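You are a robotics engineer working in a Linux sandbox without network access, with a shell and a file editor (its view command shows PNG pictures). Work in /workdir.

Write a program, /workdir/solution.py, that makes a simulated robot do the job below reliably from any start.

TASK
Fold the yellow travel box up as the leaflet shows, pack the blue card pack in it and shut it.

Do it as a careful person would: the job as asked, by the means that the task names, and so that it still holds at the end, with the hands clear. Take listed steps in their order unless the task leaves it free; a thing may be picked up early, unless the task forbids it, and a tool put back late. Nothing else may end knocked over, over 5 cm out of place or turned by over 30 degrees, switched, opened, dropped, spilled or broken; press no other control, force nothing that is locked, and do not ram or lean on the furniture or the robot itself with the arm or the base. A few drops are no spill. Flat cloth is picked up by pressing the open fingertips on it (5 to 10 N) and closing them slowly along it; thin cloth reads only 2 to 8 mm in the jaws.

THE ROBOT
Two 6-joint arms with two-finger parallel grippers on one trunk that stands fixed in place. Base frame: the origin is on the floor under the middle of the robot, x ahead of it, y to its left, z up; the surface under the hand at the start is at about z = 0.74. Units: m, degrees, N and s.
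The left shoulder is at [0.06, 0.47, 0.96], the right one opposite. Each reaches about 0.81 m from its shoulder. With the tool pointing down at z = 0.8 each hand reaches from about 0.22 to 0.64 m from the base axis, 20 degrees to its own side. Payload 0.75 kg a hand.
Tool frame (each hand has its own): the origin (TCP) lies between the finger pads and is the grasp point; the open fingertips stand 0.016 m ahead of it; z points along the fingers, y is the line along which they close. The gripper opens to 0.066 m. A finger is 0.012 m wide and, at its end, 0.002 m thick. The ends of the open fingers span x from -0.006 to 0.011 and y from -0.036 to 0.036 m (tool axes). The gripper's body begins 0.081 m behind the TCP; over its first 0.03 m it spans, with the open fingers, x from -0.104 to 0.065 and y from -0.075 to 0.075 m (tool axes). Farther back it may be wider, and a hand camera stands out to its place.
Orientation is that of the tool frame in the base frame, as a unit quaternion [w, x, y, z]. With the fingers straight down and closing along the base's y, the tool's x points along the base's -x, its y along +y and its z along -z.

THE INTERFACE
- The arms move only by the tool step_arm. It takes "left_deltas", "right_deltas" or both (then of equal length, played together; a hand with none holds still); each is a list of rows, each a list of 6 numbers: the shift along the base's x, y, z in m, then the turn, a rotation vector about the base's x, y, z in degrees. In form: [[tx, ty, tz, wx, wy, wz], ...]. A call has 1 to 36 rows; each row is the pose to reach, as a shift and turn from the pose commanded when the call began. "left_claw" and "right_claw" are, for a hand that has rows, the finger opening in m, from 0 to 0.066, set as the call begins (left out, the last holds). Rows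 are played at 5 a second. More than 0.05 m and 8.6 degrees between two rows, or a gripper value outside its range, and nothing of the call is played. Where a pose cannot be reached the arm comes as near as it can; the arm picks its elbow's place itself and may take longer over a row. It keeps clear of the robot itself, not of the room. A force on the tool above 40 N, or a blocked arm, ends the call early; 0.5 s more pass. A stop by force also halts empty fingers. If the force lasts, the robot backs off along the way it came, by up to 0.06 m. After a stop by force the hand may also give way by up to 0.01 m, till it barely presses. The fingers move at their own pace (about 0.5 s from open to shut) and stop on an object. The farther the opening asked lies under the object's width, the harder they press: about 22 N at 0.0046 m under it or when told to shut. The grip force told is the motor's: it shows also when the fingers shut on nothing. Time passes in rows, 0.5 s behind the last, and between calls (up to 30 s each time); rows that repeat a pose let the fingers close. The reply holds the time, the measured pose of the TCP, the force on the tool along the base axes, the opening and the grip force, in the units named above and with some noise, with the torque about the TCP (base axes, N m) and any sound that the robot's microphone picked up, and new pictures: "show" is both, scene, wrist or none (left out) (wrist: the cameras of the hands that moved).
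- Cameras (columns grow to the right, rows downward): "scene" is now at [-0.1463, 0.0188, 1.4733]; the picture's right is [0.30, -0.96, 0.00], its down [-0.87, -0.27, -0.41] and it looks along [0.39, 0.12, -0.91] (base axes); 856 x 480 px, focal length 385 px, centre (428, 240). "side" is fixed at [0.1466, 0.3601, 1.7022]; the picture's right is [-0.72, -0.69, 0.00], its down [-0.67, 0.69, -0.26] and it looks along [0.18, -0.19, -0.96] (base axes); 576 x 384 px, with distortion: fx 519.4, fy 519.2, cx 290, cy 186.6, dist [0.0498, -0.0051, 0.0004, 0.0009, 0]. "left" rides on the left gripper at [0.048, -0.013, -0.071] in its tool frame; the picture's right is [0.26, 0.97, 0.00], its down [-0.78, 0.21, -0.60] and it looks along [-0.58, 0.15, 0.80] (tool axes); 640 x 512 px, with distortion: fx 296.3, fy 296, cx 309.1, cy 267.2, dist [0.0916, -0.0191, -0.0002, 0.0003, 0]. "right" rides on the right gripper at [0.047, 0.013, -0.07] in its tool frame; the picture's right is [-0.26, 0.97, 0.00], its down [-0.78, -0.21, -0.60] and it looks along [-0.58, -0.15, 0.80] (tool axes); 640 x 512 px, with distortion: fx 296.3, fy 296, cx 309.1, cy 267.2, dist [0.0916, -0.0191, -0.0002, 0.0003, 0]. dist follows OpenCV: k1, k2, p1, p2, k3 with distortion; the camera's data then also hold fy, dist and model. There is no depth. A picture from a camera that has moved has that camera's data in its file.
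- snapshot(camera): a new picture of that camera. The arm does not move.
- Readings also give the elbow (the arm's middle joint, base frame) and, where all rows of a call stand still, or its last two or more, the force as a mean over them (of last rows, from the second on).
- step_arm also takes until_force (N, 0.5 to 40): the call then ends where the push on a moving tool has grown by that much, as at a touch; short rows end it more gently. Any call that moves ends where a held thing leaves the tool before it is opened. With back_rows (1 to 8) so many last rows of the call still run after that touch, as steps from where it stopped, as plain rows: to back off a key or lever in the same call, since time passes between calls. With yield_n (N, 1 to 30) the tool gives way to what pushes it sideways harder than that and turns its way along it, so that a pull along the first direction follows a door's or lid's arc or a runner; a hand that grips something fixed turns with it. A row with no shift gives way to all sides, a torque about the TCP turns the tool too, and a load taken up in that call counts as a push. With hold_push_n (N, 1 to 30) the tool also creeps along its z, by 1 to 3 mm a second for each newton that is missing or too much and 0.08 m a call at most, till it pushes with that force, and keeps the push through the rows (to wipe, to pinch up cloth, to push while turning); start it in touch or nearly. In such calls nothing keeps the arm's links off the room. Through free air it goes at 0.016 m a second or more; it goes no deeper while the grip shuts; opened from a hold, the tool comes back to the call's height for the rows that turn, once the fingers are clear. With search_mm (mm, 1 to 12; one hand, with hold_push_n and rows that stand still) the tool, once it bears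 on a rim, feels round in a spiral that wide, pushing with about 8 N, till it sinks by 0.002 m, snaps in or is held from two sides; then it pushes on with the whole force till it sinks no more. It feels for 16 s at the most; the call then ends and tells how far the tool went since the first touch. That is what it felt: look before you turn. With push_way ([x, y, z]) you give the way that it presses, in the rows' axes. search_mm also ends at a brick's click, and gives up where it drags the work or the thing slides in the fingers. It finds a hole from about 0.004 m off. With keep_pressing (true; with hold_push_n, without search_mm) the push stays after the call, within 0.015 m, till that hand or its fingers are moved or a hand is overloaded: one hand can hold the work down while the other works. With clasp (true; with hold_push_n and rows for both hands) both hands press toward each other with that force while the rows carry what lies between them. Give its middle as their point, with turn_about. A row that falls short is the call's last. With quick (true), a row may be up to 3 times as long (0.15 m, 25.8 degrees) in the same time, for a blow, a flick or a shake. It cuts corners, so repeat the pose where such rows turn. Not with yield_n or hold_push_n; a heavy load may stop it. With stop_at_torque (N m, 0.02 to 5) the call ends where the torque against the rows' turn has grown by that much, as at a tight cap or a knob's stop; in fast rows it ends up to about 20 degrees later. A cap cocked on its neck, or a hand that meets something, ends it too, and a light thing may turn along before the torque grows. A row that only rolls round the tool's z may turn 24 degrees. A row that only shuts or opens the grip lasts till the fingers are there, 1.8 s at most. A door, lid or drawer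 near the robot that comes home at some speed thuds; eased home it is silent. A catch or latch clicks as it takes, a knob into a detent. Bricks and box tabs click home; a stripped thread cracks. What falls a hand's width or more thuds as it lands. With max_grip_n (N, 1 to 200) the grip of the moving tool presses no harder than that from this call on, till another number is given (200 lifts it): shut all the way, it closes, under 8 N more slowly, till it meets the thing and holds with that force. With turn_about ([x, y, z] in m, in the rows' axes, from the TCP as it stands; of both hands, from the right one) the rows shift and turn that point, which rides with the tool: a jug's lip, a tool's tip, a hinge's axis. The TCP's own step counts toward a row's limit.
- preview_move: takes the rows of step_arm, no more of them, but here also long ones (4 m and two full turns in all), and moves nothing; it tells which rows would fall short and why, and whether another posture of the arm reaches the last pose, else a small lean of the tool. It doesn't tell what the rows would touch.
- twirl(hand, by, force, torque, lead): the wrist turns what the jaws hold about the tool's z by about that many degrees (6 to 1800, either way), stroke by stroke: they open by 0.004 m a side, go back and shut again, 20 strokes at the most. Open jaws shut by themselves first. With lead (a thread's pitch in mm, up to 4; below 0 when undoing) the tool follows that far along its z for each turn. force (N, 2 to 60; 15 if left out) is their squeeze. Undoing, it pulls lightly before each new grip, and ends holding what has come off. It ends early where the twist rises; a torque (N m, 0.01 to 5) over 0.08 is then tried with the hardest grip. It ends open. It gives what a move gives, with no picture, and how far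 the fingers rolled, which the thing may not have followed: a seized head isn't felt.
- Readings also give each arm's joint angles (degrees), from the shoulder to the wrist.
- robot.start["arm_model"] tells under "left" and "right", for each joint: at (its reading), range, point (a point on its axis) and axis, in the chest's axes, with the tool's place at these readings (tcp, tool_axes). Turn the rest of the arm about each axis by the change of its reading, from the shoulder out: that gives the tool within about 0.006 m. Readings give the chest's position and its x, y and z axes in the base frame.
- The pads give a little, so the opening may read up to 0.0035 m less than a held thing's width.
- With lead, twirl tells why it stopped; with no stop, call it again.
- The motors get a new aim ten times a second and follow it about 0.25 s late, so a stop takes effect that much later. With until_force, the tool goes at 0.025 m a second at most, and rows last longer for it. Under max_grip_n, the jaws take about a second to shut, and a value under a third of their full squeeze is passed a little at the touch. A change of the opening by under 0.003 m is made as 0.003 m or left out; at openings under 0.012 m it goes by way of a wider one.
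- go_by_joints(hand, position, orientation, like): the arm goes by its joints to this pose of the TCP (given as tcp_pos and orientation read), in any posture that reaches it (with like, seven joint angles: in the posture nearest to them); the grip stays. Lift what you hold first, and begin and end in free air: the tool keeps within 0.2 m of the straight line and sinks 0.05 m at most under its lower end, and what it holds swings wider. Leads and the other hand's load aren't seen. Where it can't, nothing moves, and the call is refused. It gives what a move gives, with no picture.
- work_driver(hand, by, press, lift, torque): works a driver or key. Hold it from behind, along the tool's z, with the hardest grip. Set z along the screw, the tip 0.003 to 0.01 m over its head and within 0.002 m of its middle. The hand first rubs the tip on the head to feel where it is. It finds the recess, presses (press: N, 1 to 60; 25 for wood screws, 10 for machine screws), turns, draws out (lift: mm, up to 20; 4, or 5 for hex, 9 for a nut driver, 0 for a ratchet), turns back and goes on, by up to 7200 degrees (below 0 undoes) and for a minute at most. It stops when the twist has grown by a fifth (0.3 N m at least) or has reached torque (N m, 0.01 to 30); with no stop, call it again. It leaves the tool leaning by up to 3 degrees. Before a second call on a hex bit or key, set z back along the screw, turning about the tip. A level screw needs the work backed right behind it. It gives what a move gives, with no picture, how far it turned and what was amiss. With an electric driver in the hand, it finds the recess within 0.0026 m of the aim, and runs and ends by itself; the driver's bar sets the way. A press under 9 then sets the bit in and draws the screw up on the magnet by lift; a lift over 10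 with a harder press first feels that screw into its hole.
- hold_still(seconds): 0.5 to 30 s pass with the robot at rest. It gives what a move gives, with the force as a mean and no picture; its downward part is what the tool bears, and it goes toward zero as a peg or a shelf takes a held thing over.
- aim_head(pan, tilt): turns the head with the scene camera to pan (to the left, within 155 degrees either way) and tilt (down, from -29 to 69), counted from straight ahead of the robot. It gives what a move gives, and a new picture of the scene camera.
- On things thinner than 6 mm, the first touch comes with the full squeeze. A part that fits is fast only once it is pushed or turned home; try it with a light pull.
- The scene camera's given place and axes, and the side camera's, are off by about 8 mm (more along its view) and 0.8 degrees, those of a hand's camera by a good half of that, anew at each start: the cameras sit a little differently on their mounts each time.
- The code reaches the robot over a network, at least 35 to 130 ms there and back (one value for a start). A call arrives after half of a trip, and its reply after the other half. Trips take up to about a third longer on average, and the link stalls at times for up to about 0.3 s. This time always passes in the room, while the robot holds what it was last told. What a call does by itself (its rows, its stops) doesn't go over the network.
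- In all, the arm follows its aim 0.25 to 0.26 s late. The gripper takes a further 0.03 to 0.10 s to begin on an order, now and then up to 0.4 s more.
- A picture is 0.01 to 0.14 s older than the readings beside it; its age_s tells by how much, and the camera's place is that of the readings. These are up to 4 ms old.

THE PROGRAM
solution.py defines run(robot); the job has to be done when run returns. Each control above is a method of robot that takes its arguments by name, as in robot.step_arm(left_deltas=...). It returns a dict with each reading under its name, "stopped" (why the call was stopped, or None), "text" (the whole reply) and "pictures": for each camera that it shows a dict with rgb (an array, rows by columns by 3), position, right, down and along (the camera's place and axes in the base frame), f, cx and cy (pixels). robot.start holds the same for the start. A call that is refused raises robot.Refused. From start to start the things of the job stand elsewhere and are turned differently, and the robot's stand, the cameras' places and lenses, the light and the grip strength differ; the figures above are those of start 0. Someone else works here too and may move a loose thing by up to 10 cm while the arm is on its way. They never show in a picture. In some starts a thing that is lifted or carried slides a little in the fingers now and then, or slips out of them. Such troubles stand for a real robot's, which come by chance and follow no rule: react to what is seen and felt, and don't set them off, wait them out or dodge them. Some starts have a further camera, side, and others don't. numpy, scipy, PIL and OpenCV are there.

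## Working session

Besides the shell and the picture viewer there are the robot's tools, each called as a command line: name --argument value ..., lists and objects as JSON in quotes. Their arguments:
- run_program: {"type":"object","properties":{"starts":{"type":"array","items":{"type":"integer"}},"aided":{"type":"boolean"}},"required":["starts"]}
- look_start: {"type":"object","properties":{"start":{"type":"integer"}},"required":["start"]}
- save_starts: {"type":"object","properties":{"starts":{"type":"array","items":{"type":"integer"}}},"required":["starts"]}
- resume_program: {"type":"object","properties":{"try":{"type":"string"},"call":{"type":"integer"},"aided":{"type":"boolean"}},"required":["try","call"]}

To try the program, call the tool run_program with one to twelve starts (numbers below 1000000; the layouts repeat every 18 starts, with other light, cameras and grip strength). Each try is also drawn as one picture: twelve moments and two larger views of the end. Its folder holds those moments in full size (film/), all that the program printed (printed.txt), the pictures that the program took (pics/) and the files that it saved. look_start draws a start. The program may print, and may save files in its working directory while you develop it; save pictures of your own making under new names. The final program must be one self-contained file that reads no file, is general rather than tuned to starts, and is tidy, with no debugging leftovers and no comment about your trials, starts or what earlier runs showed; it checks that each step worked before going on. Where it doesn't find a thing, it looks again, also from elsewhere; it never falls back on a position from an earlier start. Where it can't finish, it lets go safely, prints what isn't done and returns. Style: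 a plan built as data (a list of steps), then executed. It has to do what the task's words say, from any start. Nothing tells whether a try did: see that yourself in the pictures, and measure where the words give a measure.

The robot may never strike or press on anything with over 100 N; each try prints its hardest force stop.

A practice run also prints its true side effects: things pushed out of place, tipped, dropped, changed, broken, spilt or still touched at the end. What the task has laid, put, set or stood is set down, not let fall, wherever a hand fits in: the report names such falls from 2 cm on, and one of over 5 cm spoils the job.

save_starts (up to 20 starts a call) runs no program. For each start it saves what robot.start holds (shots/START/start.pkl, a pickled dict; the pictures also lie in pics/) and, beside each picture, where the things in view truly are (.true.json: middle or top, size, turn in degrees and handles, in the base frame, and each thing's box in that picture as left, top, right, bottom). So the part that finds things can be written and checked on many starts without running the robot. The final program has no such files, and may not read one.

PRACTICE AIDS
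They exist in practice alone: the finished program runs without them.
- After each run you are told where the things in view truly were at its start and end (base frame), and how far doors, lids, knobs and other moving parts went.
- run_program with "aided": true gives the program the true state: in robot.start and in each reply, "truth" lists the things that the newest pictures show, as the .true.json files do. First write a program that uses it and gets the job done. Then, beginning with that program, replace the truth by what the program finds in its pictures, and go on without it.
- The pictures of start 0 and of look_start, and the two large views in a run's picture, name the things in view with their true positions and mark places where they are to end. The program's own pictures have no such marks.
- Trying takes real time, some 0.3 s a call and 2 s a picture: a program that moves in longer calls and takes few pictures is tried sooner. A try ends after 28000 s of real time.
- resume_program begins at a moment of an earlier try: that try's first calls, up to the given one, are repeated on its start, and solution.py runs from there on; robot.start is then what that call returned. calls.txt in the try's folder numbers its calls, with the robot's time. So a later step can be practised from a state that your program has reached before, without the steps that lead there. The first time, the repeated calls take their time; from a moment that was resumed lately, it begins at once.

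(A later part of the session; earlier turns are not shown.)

```bash
cd /workdir; sed -n 1,420p src/50_job.py
```

```text
# ---------------------------------------------------------------- the job

@dataclass
class Spot:
    """A place for the box, unless the leaflet is so near that it would leave less than a gap, or less room from the box's middle."""
    x: float
    y: float
    gap: float = 0.017
    room: float = 0


NEAR_SPOT = Spot(0.335, 0.06)
BACK_SPOT = Spot(0.4, 0.03, gap=0.055)
FRONT_SPOT = Spot(0.4, 0.03)
WALL_SPOT = Spot(0.4, 0.03, room=0.168)
CLOSE_SPOT = Spot(0.358, 0.03)
PACK_SPOT = np.array([0.43, -0.29])


@dataclass
class Flap:
    """A flap to be lifted by an edge. The tables go by its crease's angle."""
    crease: str
    edge: tuple
    out: float
    way: float
    slide: float
    torque: float
    lean: dict
    back: dict
    squeeze: dict
    rub: tuple = (4, 4)
    depth: float = 16
    lowest: float = -1
    stirs: dict = field(default_factory=dict)
    width: float = WIDE_OPEN

    def stop(self, angle, flip, lean=None, shift=(0, 0, 0), back=None):
        """The hand's pose and push with the edge swung up by an angle."""
        def table(values):
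            return np.interp(angle, list(values), list(values.values()))

        panel, out = PANELS[self.crease], bearing(self.out)
        swing = about(panel.pivot, panel.axis * angle * DEG)
        edge = np.array([*self.edge, 0]) * MM
        lean = (table(self.lean) if lean is None else lean) * DEG
        along, inside = -np.sin(lean) * out - np.cos(lean) * Z, swing.R @ Z
        outward = unit(np.cross(along, swing.R @ np.cross(Z, out)))
        face = along - 0.09 * outward
        face = unit(face - max(0, face @ inside) * inside)
        tip = swing(edge + shift) + (table(self.back) if back is None else back) * MM * face
        tip[2] = max(tip[2], self.lowest * MM)
        lever = np.linalg.norm(np.cross(panel.axis, edge - panel.pivot))
        push = self.torque / lever * np.clip(0.25 + angle / 16, 0, 1) * Z - table(self.squeeze) * out
        return hand_at(tip, pointing(along, flip * outward), flip, self.width), swing.R @ push


@dataclass
class Sweep:
    """A panel to be led round by the closed fingers. Spots (mm) and tilts (heading, lean, toward) go from flat to bent."""
    crease: str
    angle: float
    force: float
    spots: list
    tilts: list
    holds: Holds
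    dwell: float = 15
    rest: float = 0.6
    stirs: dict = field(default_factory=dict)

    def between(self, values, degrees):
        return np.array([np.interp(degrees, np.linspace(0, self.angle, len(values)), each) for each in np.transpose(values)])

    def spot(self, degrees):
        return np.array([*self.between(self.spots, degrees), 0]) * MM

    def stop(self, belief, degrees, side, variant, push):
        """The pose in which the fingers just touch the panel at an angle, and their push."""
        heading, lean, toward = self.between(self.tilts, degrees) + variant
        poses = fold(belief.frame(), belief.angles() | {self.crease: degrees * DEG})
        pose = hand_at(poses[self.crease](self.spot(degrees)), belief.frame().R @ attitude(heading * side, lean, toward * side))
        normal, depth = poses[self.crease].R[:, 2], 0
        for name in (name for name in moved_by(self.crease) if poses[name].R[:, 2] @ normal > 0.7):
            local = (poses[name].inverse() @ pose)(CLOSED_FINGERS)
            depth = local[BLANK.label(local) == NAMES.index(name), 2].max(initial=depth)
        return Pose(pose.p - (depth + CARD / 2) * normal, pose.R), push * normal


@dataclass
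class Twist:
    """A panel to be pinched at a spot (mm) and led through some sets of angles, the last of which it is to rest at."""
    panel: str
    spot: tuple
    slants: tuple
    path: list
    push: tuple
    holds: Holds
    dwell: float = 15

    def stops(self, belief, grip, first, last, push=0):
        """The hand's poses from one set of angles to another."""
        angles = [belief.angles() | {name: angle * DEG for name, angle in each.items()} for each in (first, last)]
        count = 2 + int(max(abs(angles[1][name] - angles[0][name]) for name in CREASES) / (12 * DEG))
        return [(fold(belief.frame(), {name: np.interp(share, (0, 1), [each[name] for each in angles]) for name in CREASES})[self.panel] @ grip,
                 push * belief.frame().R @ self.push) for share in np.linspace(0, 1, count)]


class Folder(Bench):
    """The robot's skills with this box."""

    def recover(self, creases):
        """After a mishap: backs off, finds the box again, and measures the creases that were being worked."""
        self.withdraw()
        if not self.fit_box(self.picture("scene"), 5 * MM):
            self.locate_box(np.arange(-60, 61, 5))
        for crease in creases:
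            self.measure("right" if crease.startswith("right") else "left", crease, self.belief.angle(crease)[0])
        if not self.packed:
            self.locate_pack("scene")

    def survey(self):
        for hand in HANDS:
            self.jump(hand, parking(hand))
        self.leaflet = find_leaflet(self.belief, self.locate_box(np.arange(-180, 180, 4)))
        self.locate_pack("scene")
        self.calibrate_roughly()
        self.leaflet = find_leaflet(self.belief, self.picture("scene"))
        self.locate_pack("scene")

    def calibrate_roughly(self):
        for hand in HANDS:
            side, frame = SIDE[hand], self.belief.frame()
            spots = [hand_at(frame.p + [0.03, side * away, 0.15], attitude(-20 * side, lean, 100 * side))
                     for away, lean in ((0.05, 10), (0.1, 20), (0.15, 30), (0.2, 35))]
            room = Room(self.surroundings(), self.body(other(hand)))
            self.travel(hand, self.choose(hand, [(k * MM, [spot], spot) for k, spot in enumerate(spots)], WIDE_OPEN, room),
                        WIDE_OPEN, show="wrist")
            view = self.picture(hand)
            self.belief.fit(view, self.belief.finger_edges)
            if not self.fit_box(view, 0):
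                raise Failed("the box is not where it was")
            self.park(hand)

    def calibrate(self):
        for hand in HANDS:
            side = SIDE[hand]
            for point, R in (((-10, 130, 70), attitude(-90 * side, 25, 80 * side)), ((40, 120, 60), attitude(0, 35, 80 * side)),
                             ((0, 130, 70), attitude(-170 * side, 10, 90 * side))):
                self.travel(hand, self.belief.frame() @ hand_at(np.array(point) * [1, side, 1] * MM, R), WIDE_OPEN, show="wrist")
                self.look(hand, 0)

    def find_pack_below(self, hand, R):
        """Brings the hand over the pack and finds it closely."""
        for _ in range(3):
            self.travel(hand, hand_at(self.pack.p + 0.1 * Z, R), WIDE_OPEN, show="wrist")
            if self.locate_pack(hand):
                return
        raise Failed("the pack is never where it was")

    def clear_pack(self):
        """Slides the pack aside under the closed fingers."""
        hand, R = "right", attitude(30, 10, -90)
        self.find_pack_below(hand, R)
        start, end = (hand_at([*place[:2], TABLE_Z + 24 * MM], R) for place in (self.pack.p, PACK_SPOT))
        self.move({hand: [raised(start, 0.03), raised(start, 6 * MM)]}, grip={hand: 0})
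        pull = 2 * unit(end.p - start.p) - 6 * Z
        self.move({hand: [(start, -6 * Z), (start, pull), (end, pull), (end, -4 * Z)]}, speed=0.06)
        self.move({hand: [raised(end, 0.01), raised(end, 0.07)]})
        self.move({hand: [raised(end, 0.09)]}, grip={hand: WIDE_OPEN}, pause=2, show="wrist")
        self.locate_pack(hand)

    def pack_is_clear(self):
        return np.linalg.norm(self.pack.p[:2] - PACK_SPOT) < 0.04

    def limit(self, spot):
        """How far out the leaflet lets the box's middle lie."""
        cloud = np.vstack([pose(PANEL_CLOUDS[name]) for name, pose in fold(Pose(), self.belief.angles()).items()])
        foot = self.leaflet[np.abs(self.leaflet[:, 1] - spot.y) < 0.15, 0].min(initial=1)
        return foot - max(spot.room, (cloud @ [1, 0, -0.15]).max() + spot.gap)

    def frame_at(self, spot):
        return Pose([min(spot.x, self.limit(spot)), spot.y, self.belief.frame().p[2]])

    def lies_at(self, spot, slack=1.0):
        shift, turned = self.belief.frame().gap(self.frame_at(spot))
        return shift < slack * 15 * MM and turned < slack * 5 * DEG and self.belief.frame().p[0] < self.limit(spot) + 9 * MM

    def drag_box(self, spot):
        """Slides the box to a spot, square to the robot, under the closed fingers of both hands."""
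        def spots(hand):
            if self.belief.angle(hand + " outer")[0] < 5:
                return [(0, 150, 1), (0, 115, 1), (140, 95, 1)][:3 if self.belief.angle("back")[0] < 5 else 2]
            return [(-10, 86.5, 48)] if self.belief.angle(hand + " top")[0] > 80 else [(-20, 55, 1), (0, 55, 1)]

        self.let_go()
        self.park("right")
        frame, goal, grips = self.belief.frame(), self.frame_at(spot), {}
        frames = [frame.toward(goal, share) for share in (0, 0.5, 1)]
        room = Room(self.surroundings(), *[box_cloud(each, self.belief.angles()) for each in frames])
        for hand in HANDS:
            ways, beside = [], Room(arm=[frame(grip(gripper_cloud(0))) for grip in grips.values()])
            for (k, (u, v, w)), (cost, R) in product(enumerate(spots(hand)), pressing_attitudes(hand)):
                grip = hand_at(np.array([u, v * SIDE[hand], w]) * MM, R)
                if beside.clearance(frame(grip(gripper_cloud(0, False)))) > 15 * MM:
                    ways.append((cost + k * 2 * MM, [each @ grip for each in frames], grip))
            grips[hand] = self.choose(hand, ways, 0, room)
            self.travel(hand, raised(frame @ grips[hand], 0.04), 0, show="wrist")
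            self.look(hand)
        frame = self.belief.frame()
        frames = [frame.toward(goal, share) for share in np.linspace(0, 1, 5)]
        self.move({hand: [raised(frame @ grip, 5 * MM), (frame @ grip, -6 * Z)] for hand, grip in grips.items()}, speed=0.04)
        paths = {}
        for hand, grip in grips.items():
            pull = 2 * unit((goal @ grip).p - (frame @ grip).p) - 6 * Z
            paths[hand] = [(each @ grip, pull) for each in frames] + [(goal @ grip, -6 * Z)]
        self.move(paths, speed=0.05, spin=15)
        self.move({hand: [raised(self.aim(hand), 4 * MM), raised(self.aim(hand), 0.07)] for hand in HANDS}, show="wrist")
        self.belief.place(*goal.p[:2], 0, 10 * MM, 4 * DEG)
        for hand in HANDS:
            self.look(hand, 0)

    def plan_lift(self, hand, flap, angles, holds, leans=()):
        """Picks the way round for the hand, and has the other hand hold the box clear of its path."""
        frame, ways = self.belief.frame(), []
        for flip in (1, -1):
            stops = [flap.stop(0, flip, lean) for lean in leans] + [flap.stop(angle, flip) for angle in angles]
            poses = [frame @ pose for pose, _ in stops]
            camera_away = poses[0].R[:, 0] @ (frame(np.array([np.mean(holds.us), np.mean(holds.vs), 0]) * MM) - poses[0].p) < 0
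            ways.append((4 * MM * camera_away, poses, (flip, poses)))
        flip, poses = self.choose(hand, ways, flap.width, Room(self.surroundings(), self.box(but=moved_by(flap.crease))))
        self.hold(other(hand), holds, self.sweep(hand, poses, flap.width), *[self.box({flap.crease: angle}) for angle in angles])
        return flip

    def swing_up(self, hand, flap, flip, first, last, dwell):
        """Swings a flap up from one angle to another, holds it there a while and lets it spring back."""
        for a, b in zip((first, 30, 90), (30, 90, last)):
            if a < min(b, last):
                self.move({hand: [self.on_box(*flap.stop(each, flip)) for each in np.linspace(max(a, first), min(b, last), 7)]}, speed=0.03, spin=20)
        self.take(self.robot.hold_still(seconds=dwell))
        rest = 4 + (0.44 + 0.0065 * dwell) * last
        self.belief.expect_all({flap.crease: rest} | flap.stirs)
        self.move({hand: [self.on_box(flap.stop(each, flip)[0]) for each in np.linspace(last, max(5, rest - 16), 6)]}, speed=0.06)
        self.move({hand: [drawn_back(self.aim(hand), (flap.depth + 24) * MM)]}, show="wrist")
        self.measure(hand, flap.crease, rest)

    def raise_flap(self, hand, flap, angles, holds, dwell):
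        """Reaches under a flap that already stands off the table, and swings it up to the first of some angles that there is room for."""
        first = self.belief.angle(flap.crease)[0] - 10
        for angle in angles:
            try:
                flip = self.plan_lift(hand, flap, np.linspace(first, angle, 6), holds)
                break
            except NoRoom:
                if angle == angles[-1]:
                    raise
        outside = flap.stop(first, flip, shift=flap.depth * MM * bearing(flap.out))[0]
        self.travel(hand, self.belief.frame() @ raised(outside, 20 * MM), flap.width, show="wrist")
        self.look(hand)
        self.move({hand: [self.on_box(outside), self.on_box(flap.stop(first, flip)[0])]}, speed=0.04)
        self.swing_up(hand, flap, flip, first, angle, dwell)

    def scoop(self, hand, flap, angle, holds):
        """Works a fingertip under the edge of a flat flap and bends it up a little."""
        flip = self.plan_lift(hand, flap, np.linspace(0, angle, 4), holds, leans=[5])
        out = bearing(flap.out)
        along = np.cross(Z, out) * np.sign(flap.slide)
        start = -abs(flap.slide)

        def stop(lean, way, away, height, push=0, down=0, drag=0):
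            pose = flap.stop(0, flip, lean, (way * along + away * out + (height - 1) * Z) * MM, 0)[0]
            return self.on_box(pose, drag * along - push * out - down * Z)

        def felt(lean):
            tip = [TIP_X, flip * flap.width / 2, TIP_Z]
            miss = self.belief.frame().R.T @ (self.tool(hand)(tip) - stop(lean, 0, 0, 0)[0](tip)) / MM
            return miss @ along, miss @ out, miss[2]

        def braced(push):
            return self.aim(other(hand)), self.on_box(Pose(), max(0, push - 5) * out - HOLDING * Z)[1]

        self.travel(hand, stop(4, start, 10, 25)[0], flap.width, show="wrist")
        self.look(hand)
        lean, (rise, force) = flap.lean[0], flap.rub
        for push in force + np.arange(3):
            self.move({hand: [stop(4, start, 6, 8)]})
            self.move({hand: [stop(4, start, 5, 0, 0, 4), stop(4, start, 0, 0, 6, 4), stop(4, start, 0, 0, max(6, push), 3)],
                       other(hand): [braced(0), braced(0), braced(push)]}, speed=0.02)
            way, away, table = felt(4)
            self.move({hand: [stop(4, way, away - height ** 2 / 80, table + height, push - height / 6) for height in np.linspace(0, rise, 4)]}, speed=0.01)
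            self.move({hand: [stop(4, way, away + 1, table + rise - 1), stop(4, way, away + 7, table + rise)], other(hand): [braced(0)]}, speed=0.012)
            self.move({hand: [stop(10, start, away + 5, table, 0, 4), stop(10, start, away, table, 6, 4)]}, speed=0.02)
            self.move({hand: [stop(12, start * 0.8, away, table, 5, 3, 3), stop(lean, 0, away - 4, table, 5, 2, 3)]}, speed=0.015, spin=15)
            if felt(lean)[1] < away - 2.2:
                break
            self.move({hand: [stop(lean, 0, away + 3, table + 1), stop(lean, 0, away + 8, table + 8)]}, speed=0.03)
        else:
            raise Failed("the fingertip did not get under the card")
        self.belief.expect(flap.crease, 4, 4)
        self.look(hand)
        self.swing_up(hand, flap, flip, 8, angle, 2)

    def sweep_round(self, hand, sweep):
        """Leads a panel round its crease with the closed fingers on its outer face, holds it there and lets it go."""
        name, angle, now = sweep.crease, sweep.angle + 3 * self.attempt, self.belief.angle(sweep.crease)[0]
        margin = 10 * MM / np.linalg.norm(np.cross(PANELS[name].axis, sweep.spot(0) - PANELS[name].pivot)) / DEG

        def stops(a, b, variant, push=0):
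            angles = np.linspace(a, b, 2 + int(abs(b - a) / 10))
            return [sweep.stop(self.belief, each, SIDE[hand], variant, push) for each in angles]

        ways = []
        for variant in product((0, -20, 20), (0, -6, 6), (0, -12, 12, 24)):
            poses = [pose for pose, _ in stops(now - margin, angle, variant)][::-2][::-1]
            ways.append((np.abs(variant) @ [0.1, 0.3, 0.2] * MM, poses, (variant, poses)))
        variant, poses = self.choose(hand, ways, 0, Room(self.surroundings(), self.box(but=moved_by(name))), 3 * MM, True)
        self.hold(other(hand), sweep.holds, self.sweep(hand, poses, 0),
                  *[self.box({name: each}) for each in np.linspace(now, angle, 6)])
        self.travel(hand, drawn_back(stops(now - margin, now, variant)[0][0], 0.06), 0, show="wrist")
        self.look(hand)
        self.move({hand: stops(now - margin, now, variant)[:1]})
        self.move({hand: stops(now, angle, variant, sweep.force)}, speed=0.05)
        self.take(self.robot.hold_still(seconds=sweep.dwell))
        self.belief.expect_all({name: sweep.rest * angle} | sweep.stirs)
        self.move({hand: stops(angle, (sweep.rest - 0.05) * angle - margin, variant)}, speed=0.06)
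        self.move({hand: [drawn_back(self.aim(hand), 0.06)]}, show="wrist")
        self.measure(hand, name, sweep.rest * angle)

    def twist(self, hand, twist):
        """Pinches a panel from its side, bends it by the wrist, holds it there and lets it go."""
        side, ways = SIDE[hand], []
        bent, rest = twist.path[-2:]
        for (k, slant), flip in product(enumerate(twist.slants), (1, -1)):
            grip = hand_at(np.array([twist.spot[0], twist.spot[1] * side, 0]) * MM, pointing(bearing(-side * (90 + slant)), flip * Z))
            poses = [pose for a, b in zip([{}] + twist.path, twist.path[:-1]) for pose, _ in twist.stops(self.belief, grip, a, b)]
            ways.append((k * MM, [drawn_back(poses[0], 0.07)] + poses, (grip, poses)))
        grip, poses = self.choose(hand, ways, 0.04, Room(self.surroundings(), self.box(but=moved_by("lid"))))
        if twist.holds:
            self.hold(other(hand), twist.holds, self.sweep(hand, poses, 0.04), *[self.box(each) for each in twist.path])
        else:
            self.let_go()
            self.park(other(hand))
        self.travel(hand, drawn_back(poses[0], 0.075), 0.05, show="wrist")
        self.look(hand)
        self.move({hand: twist.stops(self.belief, grip, {}, {})[:1]}, speed=0.06)
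        self.move({hand: [self.aim(hand)]}, grip={hand: 0}, pause=4)
        self.move({hand: [stop for a, b in zip([{}] + twist.path, twist.path[:-1]) for stop in twist.stops(self.belief, grip, a, b, 1)]}, speed=0.05)
        self.take(self.robot.hold_still(seconds=twist.dwell))
        self.move({hand: twist.stops(self.belief, grip, bent, rest, 0.5)}, speed=0.05)
        self.move({hand: [self.aim(hand)]}, grip={hand: 0.04}, pause=3)
        self.belief.expect_all(rest)
        self.move({hand: [drawn_back(self.aim(hand), 0.075)]}, show="wrist")
        self.measure(hand, *list(rest.items())[-1])

    def roll_wall(self, hand, holds):
        """Rolls a side wall's inner panel over the ears with one finger, and squeezes it home against the other."""
        side = SIDE[hand]

        def stop(v, w, lean, width, *push):
            R = turn(-12 * DEG * Y) @ attitude(0, lean, 90 * side)
            return self.on_box(hand_at(np.array([-32, v * side, w]) * MM, R, -side, width * MM), (0, push[0] * side, push[1]))

        def rising():
            first = np.clip(self.belief.angle(hand + " outer")[0] - 6, 16, 65)
            rows = [(90.6 + 97.4 * np.cos(a), 97.4 * np.sin(a) - 17, 30, 50, -1.2 * np.sin(a), 1.2 * np.cos(a))
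                    for a in np.linspace(first, 80, 6) * DEG]
            return [(rows[0][0] + 14, *rows[0][1:4], 0, 0)] + rows + ROLL_OVER

        poses = [stop(*row)[0] for row in rising() + FOLD_DOWN]
        self.hold(other(hand), holds, self.sweep(hand, poses, 0.05))
        self.travel(hand, drawn_back(poses[0], 0.06), 0.05, show="wrist")
        self.look(hand)
        self.move({hand: [stop(*rising()[0])]})
        self.move({hand: [stop(*row) for row in rising()]}, speed=0.04)
        for before, row in zip(ROLL_OVER[-1:] + FOLD_DOWN, FOLD_DOWN):
            self.move({hand: [stop(*row)]}, speed=0.03, spin=15, grip={hand: before[3] * MM}, pause=1)
        self.clicks = 0
        self.grip(hand, 0, 7, max_grip_n=8)
        self.let_go()
        for squeeze in (200, 8):
            self.grip(hand, 0, 4, max_grip_n=squeeze)
        for height, push in ((17, 8), (16, 14), (14, 18), (12, 20)):
            if not self.tabs_clicked():
                self.move({hand: [stop(85, height, 0, 6, 0, -push)]}, speed=0.02, pause=2)
        self.move({hand: [(self.tool(hand), -2 * Z)]}, speed=0.02)
        self.move({hand: [self.aim(hand)]}, grip={hand: 0.03}, pause=3, max_grip_n=200)
        self.move({hand: [drawn_back(self.aim(hand), 0.075)]}, show="wrist")
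        for name in ("top", "inner", "front ear", "back ear"):
            self.belief.expect(f"{hand} {name}", 90, 2)
        self.measure(hand, hand + " outer", 90)

    def seat_wall(self, hand):
        """Presses a rolled wall's top down, so that its tabs go home."""
        spot = np.array([-5, 86.5 * SIDE[hand], 48]) * MM
        ways = [(cost, [self.belief.frame() @ hand_at(spot, R)], hand_at(spot, R)) for cost, R in pressing_attitudes(hand)
                if abs(R[0, 1]) > 0.9 and abs(R[1, 2]) < 0.1]
        pose = self.choose(hand, ways, 0, Room(self.surroundings(), self.box(), arm=[self.body(other(hand))]))
        self.travel(hand, self.belief.frame() @ raised(pose, 0.04), 0, show="wrist")
        self.look(hand)
        self.move({hand: [self.on_box(raised(pose, 6 * MM))]})
        self.move({hand: [self.on_box(pose, -(9 + 3.5 * self.attempt) * Z)]}, speed=0.02, pause=2)
        self.move({hand: [self.on_box(raised(pose, 2 * MM)), self.on_box(raised(pose, 0.04))]}, show="wrist")
        self.look(hand)

    def tabs_clicked(self):
        return self.clicks >= 2

    def load_pack(self):
        """Lifts the pack over the side wall, sets it down on the box's floor and sees that it lies there."""
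        hand = "right"
        self.let_go()
        self.park(other(hand))
        self.find_pack_below(hand, attitude(0, 8, 180))
        goal, ways = Pose([-2 * MM, 0, CARD / 2]), []
        for heading, lean in product((0, 180), (8, 13, 18, 21)):
            grip = hand_at(np.array([-12, 0, 6]) * MM, attitude(heading, lean, 180))
            ways.append((lean * 0.2 * MM, [self.pack @ grip, self.belief.frame() @ goal @ grip], grip))
        grip = self.choose(hand, ways, WIDE_OPEN, Room(self.box(), self.leaflet, ROBOT_PLATE), 3 * MM)
        self.travel(hand, raised(self.pack @ grip, 0.05), WIDE_OPEN, show="wrist")
```

```bash
cd /workdir; sed -n 420,600p src/50_job.py; cat src/60_plan.py
```

```text
        self.travel(hand, raised(self.pack @ grip, 0.05), WIDE_OPEN, show="wrist")
        if not self.locate_pack(hand):
            raise Failed("the pack has been moved")
        self.move({hand: [self.pack @ grip]}, speed=0.06)
        self.grip(hand, 0, 5)
        try:
            self.carry(hand, grip, goal)
        finally:
            self.carrying = False
            self.grip(hand, WIDE_OPEN)
        self.move({hand: [drawn_back(self.aim(hand), 0.08)]}, show="wrist")
        self.look(hand)
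        self.locate_pack(hand)

    def carry(self, hand, grip, goal):
        if not 0.045 < self.arms[hand].width < 0.06:
            raise Failed("the fingers have missed the pack")
        self.carrying = True
        self.move({hand: [raised(self.aim(hand), 0.015)]}, speed=0.05)
        beside = Pose([0, -0.15, 0])
        self.move({hand: [self.on_box(raised(beside @ grip, 0.015)), self.on_box(raised(beside @ grip, 0.062)),
                          self.on_box(raised(goal @ grip, 0.062)), self.on_box(raised(goal @ grip, 0.012))]}, show="wrist")
        self.fit_box(self.picture(hand))
        self.carrying = False
        self.move({hand: [self.on_box(goal @ grip, -3 * Z)]}, speed=0.03)

    def pack_is_in(self):
        u, v, _ = self.belief.frame().inverse()(self.pack.p)
        self.packed = -14 * MM < u < 20 * MM and abs(v) < 50 * MM
        return self.packed

    def squeeze_wing(self, hand, holds, gap=21):
        """Slides the open fingers over the lid's edge, so that one tips the wing in, and squeezes the wing toward the lid."""
        side, ways = SIDE[hand], []

        def stop(way, v, ahead, push=0):
            slant, flip = way
            lid = self.belief.poses()["lid"]
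            grip = hand_at(np.array([175, v * side, ahead]) * MM, pointing(bearing(-side * (90 + slant)), flip * Z))
            return lid @ grip, lid.R @ (-side * push * Y)

        path = [(118, 4), (100, 5, 0.5), (90, 11, 2), (80, 13, 3.5), (62, 13, 3), (46, 13, 1)]
        for way in product((15, 5, 25), (1, -1)):
            poses = [stop(way, *row)[0] for row in [(170, 4)] + path]
            ways.append((abs(way[0] - 15) * 0.1 * MM, poses, (way, poses)))
        way, poses = self.choose(hand, ways, 0.05, Room(self.surroundings(), self.box(but=moved_by("lid"))))
        self.hold(other(hand), holds, self.sweep(hand, poses, 0.05), self.box({hand + " wing": 150}))
        self.travel(hand, poses[0], 0.032, show="wrist")
        self.look(hand)
        self.move({hand: [stop(way, *path[0])]})
        for part in (path[:3], path[3:5], path[5:]):
            self.move({hand: [stop(way, *row) for row in part]}, speed=0.03)
        self.move({hand: [stop(way, 46, gap / 2)]}, grip={hand: gap * MM}, pause=3)
        self.take(self.robot.hold_still(seconds=15))
        self.move({hand: [stop(way, 46, 20)]}, grip={hand: 0.056}, speed=0.03, pause=1)
        self.belief.expect(hand + " wing", 86, 6)
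        self.move({hand: [stop(way, 150, 20)]}, show="wrist")
        self.measure(hand, hand + " wing", 86)

    def tuck_in(self, hand):
        """With the other hand behind the box, two fingers astride the lid's front edge lead the tuck flap in and press the lid shut."""
        back, side, width, reach = other(hand), SIDE[hand], 42 * MM, 31 * MM
        self.let_go()

        def stop(way, lid, tuck, force=0, opening=width, shift=(0, 0, 0)):
            flip, aside = way
            poses = fold(Pose(), {"back": 90 * DEG, "lid": lid * DEG, "tuck": tuck * DEG})
            behind = np.sqrt(width ** 2 - (reach * np.sin(tuck * DEG)) ** 2) - reach * np.cos(tuck * DEG)
            front = poses["tuck"]([0.2127 + reach, -10 * MM * side, -CARD / 2])
            rear = poses["lid"]([0.2127 - behind, -10 * MM * side, -CARD / 2 - 1 * MM])
            lean = max(0, np.arcsin(unit(rear - front)[2]) / DEG)
            pose = hand_at(front + np.array(shift) * MM, turn(-side * aside * DEG * X) @ attitude(flip * 90, lean, 180), flip, width)
            pose = pose @ Pose([0, flip * (opening - width) / 2, 0])
            return self.on_box(pose, force * poses["tuck"].R[:, 2] + 1.5 * poses["lid"].R[:, 2] * (force > 0))

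        def pressing(lid, lean, opening=width, force=2):
            flip, aside = way
            rear = fold(Pose(), {"back": 90 * DEG, "lid": lid * DEG})["lid"]([0.175, -10 * MM * side, -CARD / 2])
            R = turn(-side * aside * DEG * X) @ attitude(flip * 90, lean, 180)
            return self.on_box(hand_at(rear, R, -flip, opening), -force * Z)

        lid, tuck = self.belief.angle("lid")[0], self.belief.angle("tuck")[0]
        path = [(lid, tuck, 0, width, (-3, 0, 14)), (lid, tuck, 0), (lid + 5, tuck + 15, 1), (50, 82, 3), (57, 96, 3), (61, 104, 3), (64, 106, 3), (71, 104, 3)]
        ways = []
        for way in product((1, -1), (10, 20, 0)):
            poses = [stop(way, *row)[0] for row in path]
            ways.append((abs(way[1] - 10) * 0.1 * MM, poses, (way, poses)))
        way, poses = self.choose(hand, ways, WIDE_OPEN, Room(self.surroundings(), self.box(but=moved_by("lid"))))
        ways = []
        for heading, lean, toward in product((-40, -20, 60, -120), (35, 45), (50, 65)):
            pose = hand_at(np.array([60.5, -10 * side, 36]) * MM, attitude(-heading * side, lean, -toward * side))
            ways.append((0, [self.belief.frame() @ pose], pose))
        brace = self.choose(back, ways, 0, Room(self.surroundings(), self.box(), arm=self.sweep(hand, poses, width)))
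        self.park(hand)
        self.travel(back, self.belief.frame() @ Pose(brace.p + [0.015, 0, 0.015], brace.R), 0, show="wrist")
        self.look(back)
        self.move({back: [self.on_box(brace)]}, speed=0.04)
        self.travel(hand, raised(poses[0], 0.03), width, show="wrist")
        self.look(hand)
        self.move({hand: [stop(way, *row) for row in path[:2]]}, speed=0.04)
        more = {each: np.zeros(3) for each in HANDS}
        for part in (path[2:4], path[4:5], path[5:6], path[6:7], path[6:7], path[7:]):
            stops = [stop(way, *row) for row in part]
            self.move({hand: [(pose, push + more[hand]) for pose, push in stops],
                       back: [(self.on_box(brace)[0], more[back] - 0.7 * push * [1, 1, 0]) for _, push in stops]}, speed=0.03)
            for each in HANDS:
                more[each] = more[each] + 0.7 * self.arms[each].lacking()
        self.move({hand: [pressing(72, 18), pressing(74, 8)], back: [self.on_box(brace)]}, speed=0.03)
        self.move({hand: [pressing(74, 8, WIDE_OPEN)]}, grip={hand: WIDE_OPEN}, speed=0.03, pause=1)
        self.move({hand: [pressing(82, 8, WIDE_OPEN), pressing(90, 8, WIDE_OPEN, 6)]}, speed=0.02, pause=3)
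        self.take(self.robot.hold_still(seconds=15))
        self.move({hand: [raised(self.aim(hand), 0.004), raised(self.aim(hand), 0.07)],
                   back: [self.on_box(Pose(brace.p + [0.008, 0, 0.004], brace.R)), self.on_box(Pose(brace.p + [0.015, 0, 0.04], brace.R))]},
                  speed=0.05, show="wrist")
        self.belief.expect("tuck", 90, 4)
        self.measure(hand, "lid", 89)


WING = Flap("left wing", (165, 120.5), 90, 90, 22, 0.08, lean={0: 35}, back={0: 5, 15: 8}, squeeze={10: 3, 30: 1.5}, rub=(13, 9))
BACK = Flap("back", (165, 82.8), 90, 0, 22, 0.19, lean={0: 52}, back={0: -22, 10: -6, 25: 10, 45: 18}, squeeze={15: 1.5, 60: 0.5}, depth=45, lowest=4)
FRONT = Flap("front", (-102, 30), 180, 180, 22, 0.19, lean={0: 28, 40: 25}, back={0: 5, 15: 7, 80: 11},
             squeeze={5: 3, 25: 1.5, 50: 0}, rub=(8, 7))
FRONT_OVER = replace(FRONT, edge=(-102, 25), stirs={"left front ear": -5, "right front ear": -5})


BESIDE_FLOOR = Holds((-12, -24, 0), (-110, -120, -130, -150), 0.05)
BACK_OVER = Sweep("back", 158, 2, [(180, 70), (180, 70), (130, 68)], [(160, 58, 105), (160, 55, 72), (168, 50, 66)],
                  BESIDE_FLOOR, rest=0.57,
                  stirs={"lid": 7, "front": 78, "left back ear": -9, "right back ear": -9, "left wing": 18})


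BACK_HALF = Sweep("back", 118, 2, [(180, 70), (180, 70), (160, 69)], [(160, 58, 105), (160, 56, 80), (164, 52, 69)],
                  BESIDE_FLOOR, rest=0.57)
FRONT_NUDGE = Sweep("front", 96, 3, [(-92, 50)] * 2, [(-80, 25, 120)] * 2,
                    Holds((0, -15, 15, -30), (20, 0, -25, -45, -65, -115, -140)), 1, 0.92)


def lid_back(angle):
    return Twist("lid", (122, 64), (35, 25, 45), [{"back": 92, "lid": 0}, {"back": 92, "lid": -angle}, {"back": 91, "lid": -0.55 * angle}],
                 (-4, 0, 0), Holds((-20, -35, -5), (0, 25, -25, 45, -45)), 5)


FLOOR_FRONT = Holds((-20, -35), (45, 60, -45, -60))
TUCK = Twist("tuck", (236, 60), (28, 22), [{"tuck": 92}, {"tuck": 48}], (0, 0, 0), FLOOR_FRONT, 1)


LID_DOWN = Twist("tuck", (236, 60), (18, 12, 25), [{"lid": 52}, {"lid": 28}], (0, 0, -4), None, 10)


def wing(hand):
    return Twist(hand + " wing", (175, 103), (42, 45, 38), [{hand + " wing": 85}, {hand + " wing": 45}], (0, 0, 0), FLOOR_FRONT, 5)


def ear(hand, wall):
    side, way = SIDE[hand], {"front": -1, "back": 1}[wall]
    tilts = {"front": [(-25, 46, 104), (0, 48, 108), (20, 45, 85)], "back": [(-50, 45, 78), (-40, 45, 90), (5, 47, 110)]}[wall]
    return Sweep(f"{hand} {wall} ear", 148, 1.2, [(way * u, side * v) for u, v in ((64, 130), (74, 129), (68, 129))], tilts,
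                 Holds((0, -15, 15, -30), (0, 20, -25, -45, -65)).on(side))


def side_flap(hand):
    side = SIDE[hand]
    return Flap(hand + " outer", (-8, 187.5 * side), 90 * side, 90, -16 * side, 0.13, lean={0: 30, 75: 30, 115: 45},
                back={0: 6, 35: 9, 80: 14, 115: 20}, squeeze={10: 3, 30: 2, 60: 0}, rub=(6, 5), width=0.056)


# The inner fingertip's way in rolling a side wall over: v, w (mm), lean, opening (mm), push along v and w (N).
ROLL_OVER = [(92, 82, 30, 50, -2.5, 0), (73, 79, 30, 50, -2.5, -1.5), (61, 68, 30, 50, -1.5, -2.5), (57, 59, 30, 50, 0, -3)]
FOLD_DOWN = [(54, 49, 22, 42, 0, -3), (55, 39, 13, 38, 0, -3), (60, 29, 9, 32, 0, -2.5), (67, 22, 6, 25, 0, -2), (76, 18, 3, 16, 0, -1), (85, 17, 0, 6, 0, 0)]


# ---------------------------------------------------------------- the plan

@dataclass
class Step:
    """An action with its arguments, done with the box near a spot. It is repeated until its goal is met:
    either ranges for some creases' angles, or a test. A step that is `optional` may fall short of it."""
    name: str
    action: str
    arguments: tuple = ()
    goal: object = None
    spot: object = None
    tries: int = 4
    optional: bool = False

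    def met(self, folder):
        return self.goal(folder) if callable(self.goal) else self.goal is not None and folder.meets(self.goal)


def move_box(name, spot):
    return Step(name, "drag_box", (spot,), lambda folder: folder.lies_at(spot))


def side_wall(hand, lid):
    holds = Holds((-15, -25, 0, 15), (0, -20, -30, -40)).on(SIDE[hand])
    return [
        Step("set the front wall upright", "sweep_round", ("left", FRONT_NUDGE), {"front": (86, 100)}, WALL_SPOT, 3, True),
        Step("lean the lid back", "twist", (other(hand), lid_back(lid)), {"lid": (-45, -0.3 * lid), "back": (86, 96)}, WALL_SPOT, 3, True),
        Step(f"raise the {hand} outer wall", "scoop", (hand, side_flap(hand), 70, holds), {hand + " outer": (22, 100)}, WALL_SPOT, 6),
        Step(f"fold the {hand} inner wall over the ears", "roll_wall", (hand, holds), {hand + " outer": (84, 96), hand + " top": (80, 100)}),
        Step(f"click the {hand} wall's tabs home", "seat_wall", (hand,), Folder.tabs_clicked, None, 3, True),
    ]


PLAN = [
    Step("find the blank, the pack and the leaflet", "survey"),
    Step("slide the pack out of the way", "clear_pack", (), Folder.pack_is_clear),
    move_box("square the blank up", NEAR_SPOT),
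    Step("match the hands to their cameras", "calibrate"),
    Step("tip a wing up as a handle", "scoop", ("left", WING, 30, Holds((170, 150, 135), (0, 20, -25, -50))),
         {"left wing": (7, 90)}, NEAR_SPOT, 6),
    Step("raise the back wall", "raise_flap", ("left", BACK, (110, 95, 80), Holds((0, -20, -40), (0, -20, -40, -60)), 5), {"back": (28, 100)}, NEAR_SPOT),
    move_box("slide the box out", BACK_SPOT),
    Step("raise the back wall clear of the leaflet", "sweep_round", ("left", BACK_HALF),
         lambda folder: folder.limit(BACK_SPOT) > 0.39 or folder.meets({"back": (60, 100)}), BACK_SPOT),
    move_box("slide the box farther out", FRONT_SPOT),
    Step("raise the front wall", "scoop", ("left", FRONT, 60, Holds((5, -15, 25), (30, 15, 0, -20, -40))), {"front": (18, 100)}, FRONT_SPOT, 6),
    Step("crease the front wall", "raise_flap", ("left", FRONT_OVER, (153,), Holds((20, 30, 5), (10, -5, -20, -35, -50)), 15), {"front": (78, 100)}, FRONT_SPOT),
    Step("crease the back wall", "sweep_round", ("left", BACK_OVER), {"back": (80, 100)}, BACK_SPOT),
    *[Step(f"fold the {hand} {wall} ear in", "sweep_round", (hand, ear(hand, wall)), {f"{hand} {wall} ear": (74, 110)}, WALL_SPOT)
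      for hand in HANDS for wall in ("front", "back")],
    *side_wall("right", 24),
    *side_wall("left", 45),
    Step("put the pack in the box", "load_pack", (), Folder.pack_is_in, WALL_SPOT),
    move_box("draw the box nearer", CLOSE_SPOT),
    Step("crease the tuck flap", "twist", ("right", TUCK), {"tuck": (35, 75)}),
    *[Step(f"bend the {hand} wing in", "twist", (hand, wing(hand)), {hand + " wing": (30, 110)}) for hand in ("right", "left")],
    *[Step(f"crease the {hand} wing", "squeeze_wing", (hand, FLOOR_FRONT), {hand + " wing": (78, 110)}) for hand in HANDS],
    Step("lower the lid with the wings inside", "twist", ("right", LID_DOWN), {"lid": (20, 100)}, CLOSE_SPOT),
    Step("tuck the flap in and shut the lid", "tuck_in", ("right",), {"lid": (85, 100)}, CLOSE_SPOT),
]


def achieve(folder, step):
    """Does one step. After a mishap it backs off, finds the things again and tries once more."""
    mishap = False
    for folder.attempt in range(step.tries):
        try:
            if mishap:
                folder.recover(step.goal if isinstance(step.goal, dict) else ())
            mishap = False
            if step.met(folder):
                return
            if step.spot is not None and not folder.lies_at(step.spot, 1.7):
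                folder.drag_box(step.spot)
            getattr(folder, step.action)(*step.arguments)
            if step.goal is None or step.met(folder):
                return
        except (Failed, folder.robot.Refused) as trouble:
            print(f"Trying to {step.name}: {trouble}.")
            mishap = True
    if not step.optional:
        raise Failed(f"the robot could not {step.name}")
    if mishap:
        folder.recover(())


def run(robot):
    folder, left = Folder(robot), list(PLAN)
    try:
        while left:
            achieve(folder, left[0])
            del left[0]
    except (Failed, robot.Refused) as trouble:
        print(f"Stopped, as {trouble}. Not done: {'; '.join(step.name for step in left)}.")
    try:
        folder.withdraw()
    except (Failed, robot.Refused) as trouble:
        print(f"The hands could not be parked: {trouble}.")
```

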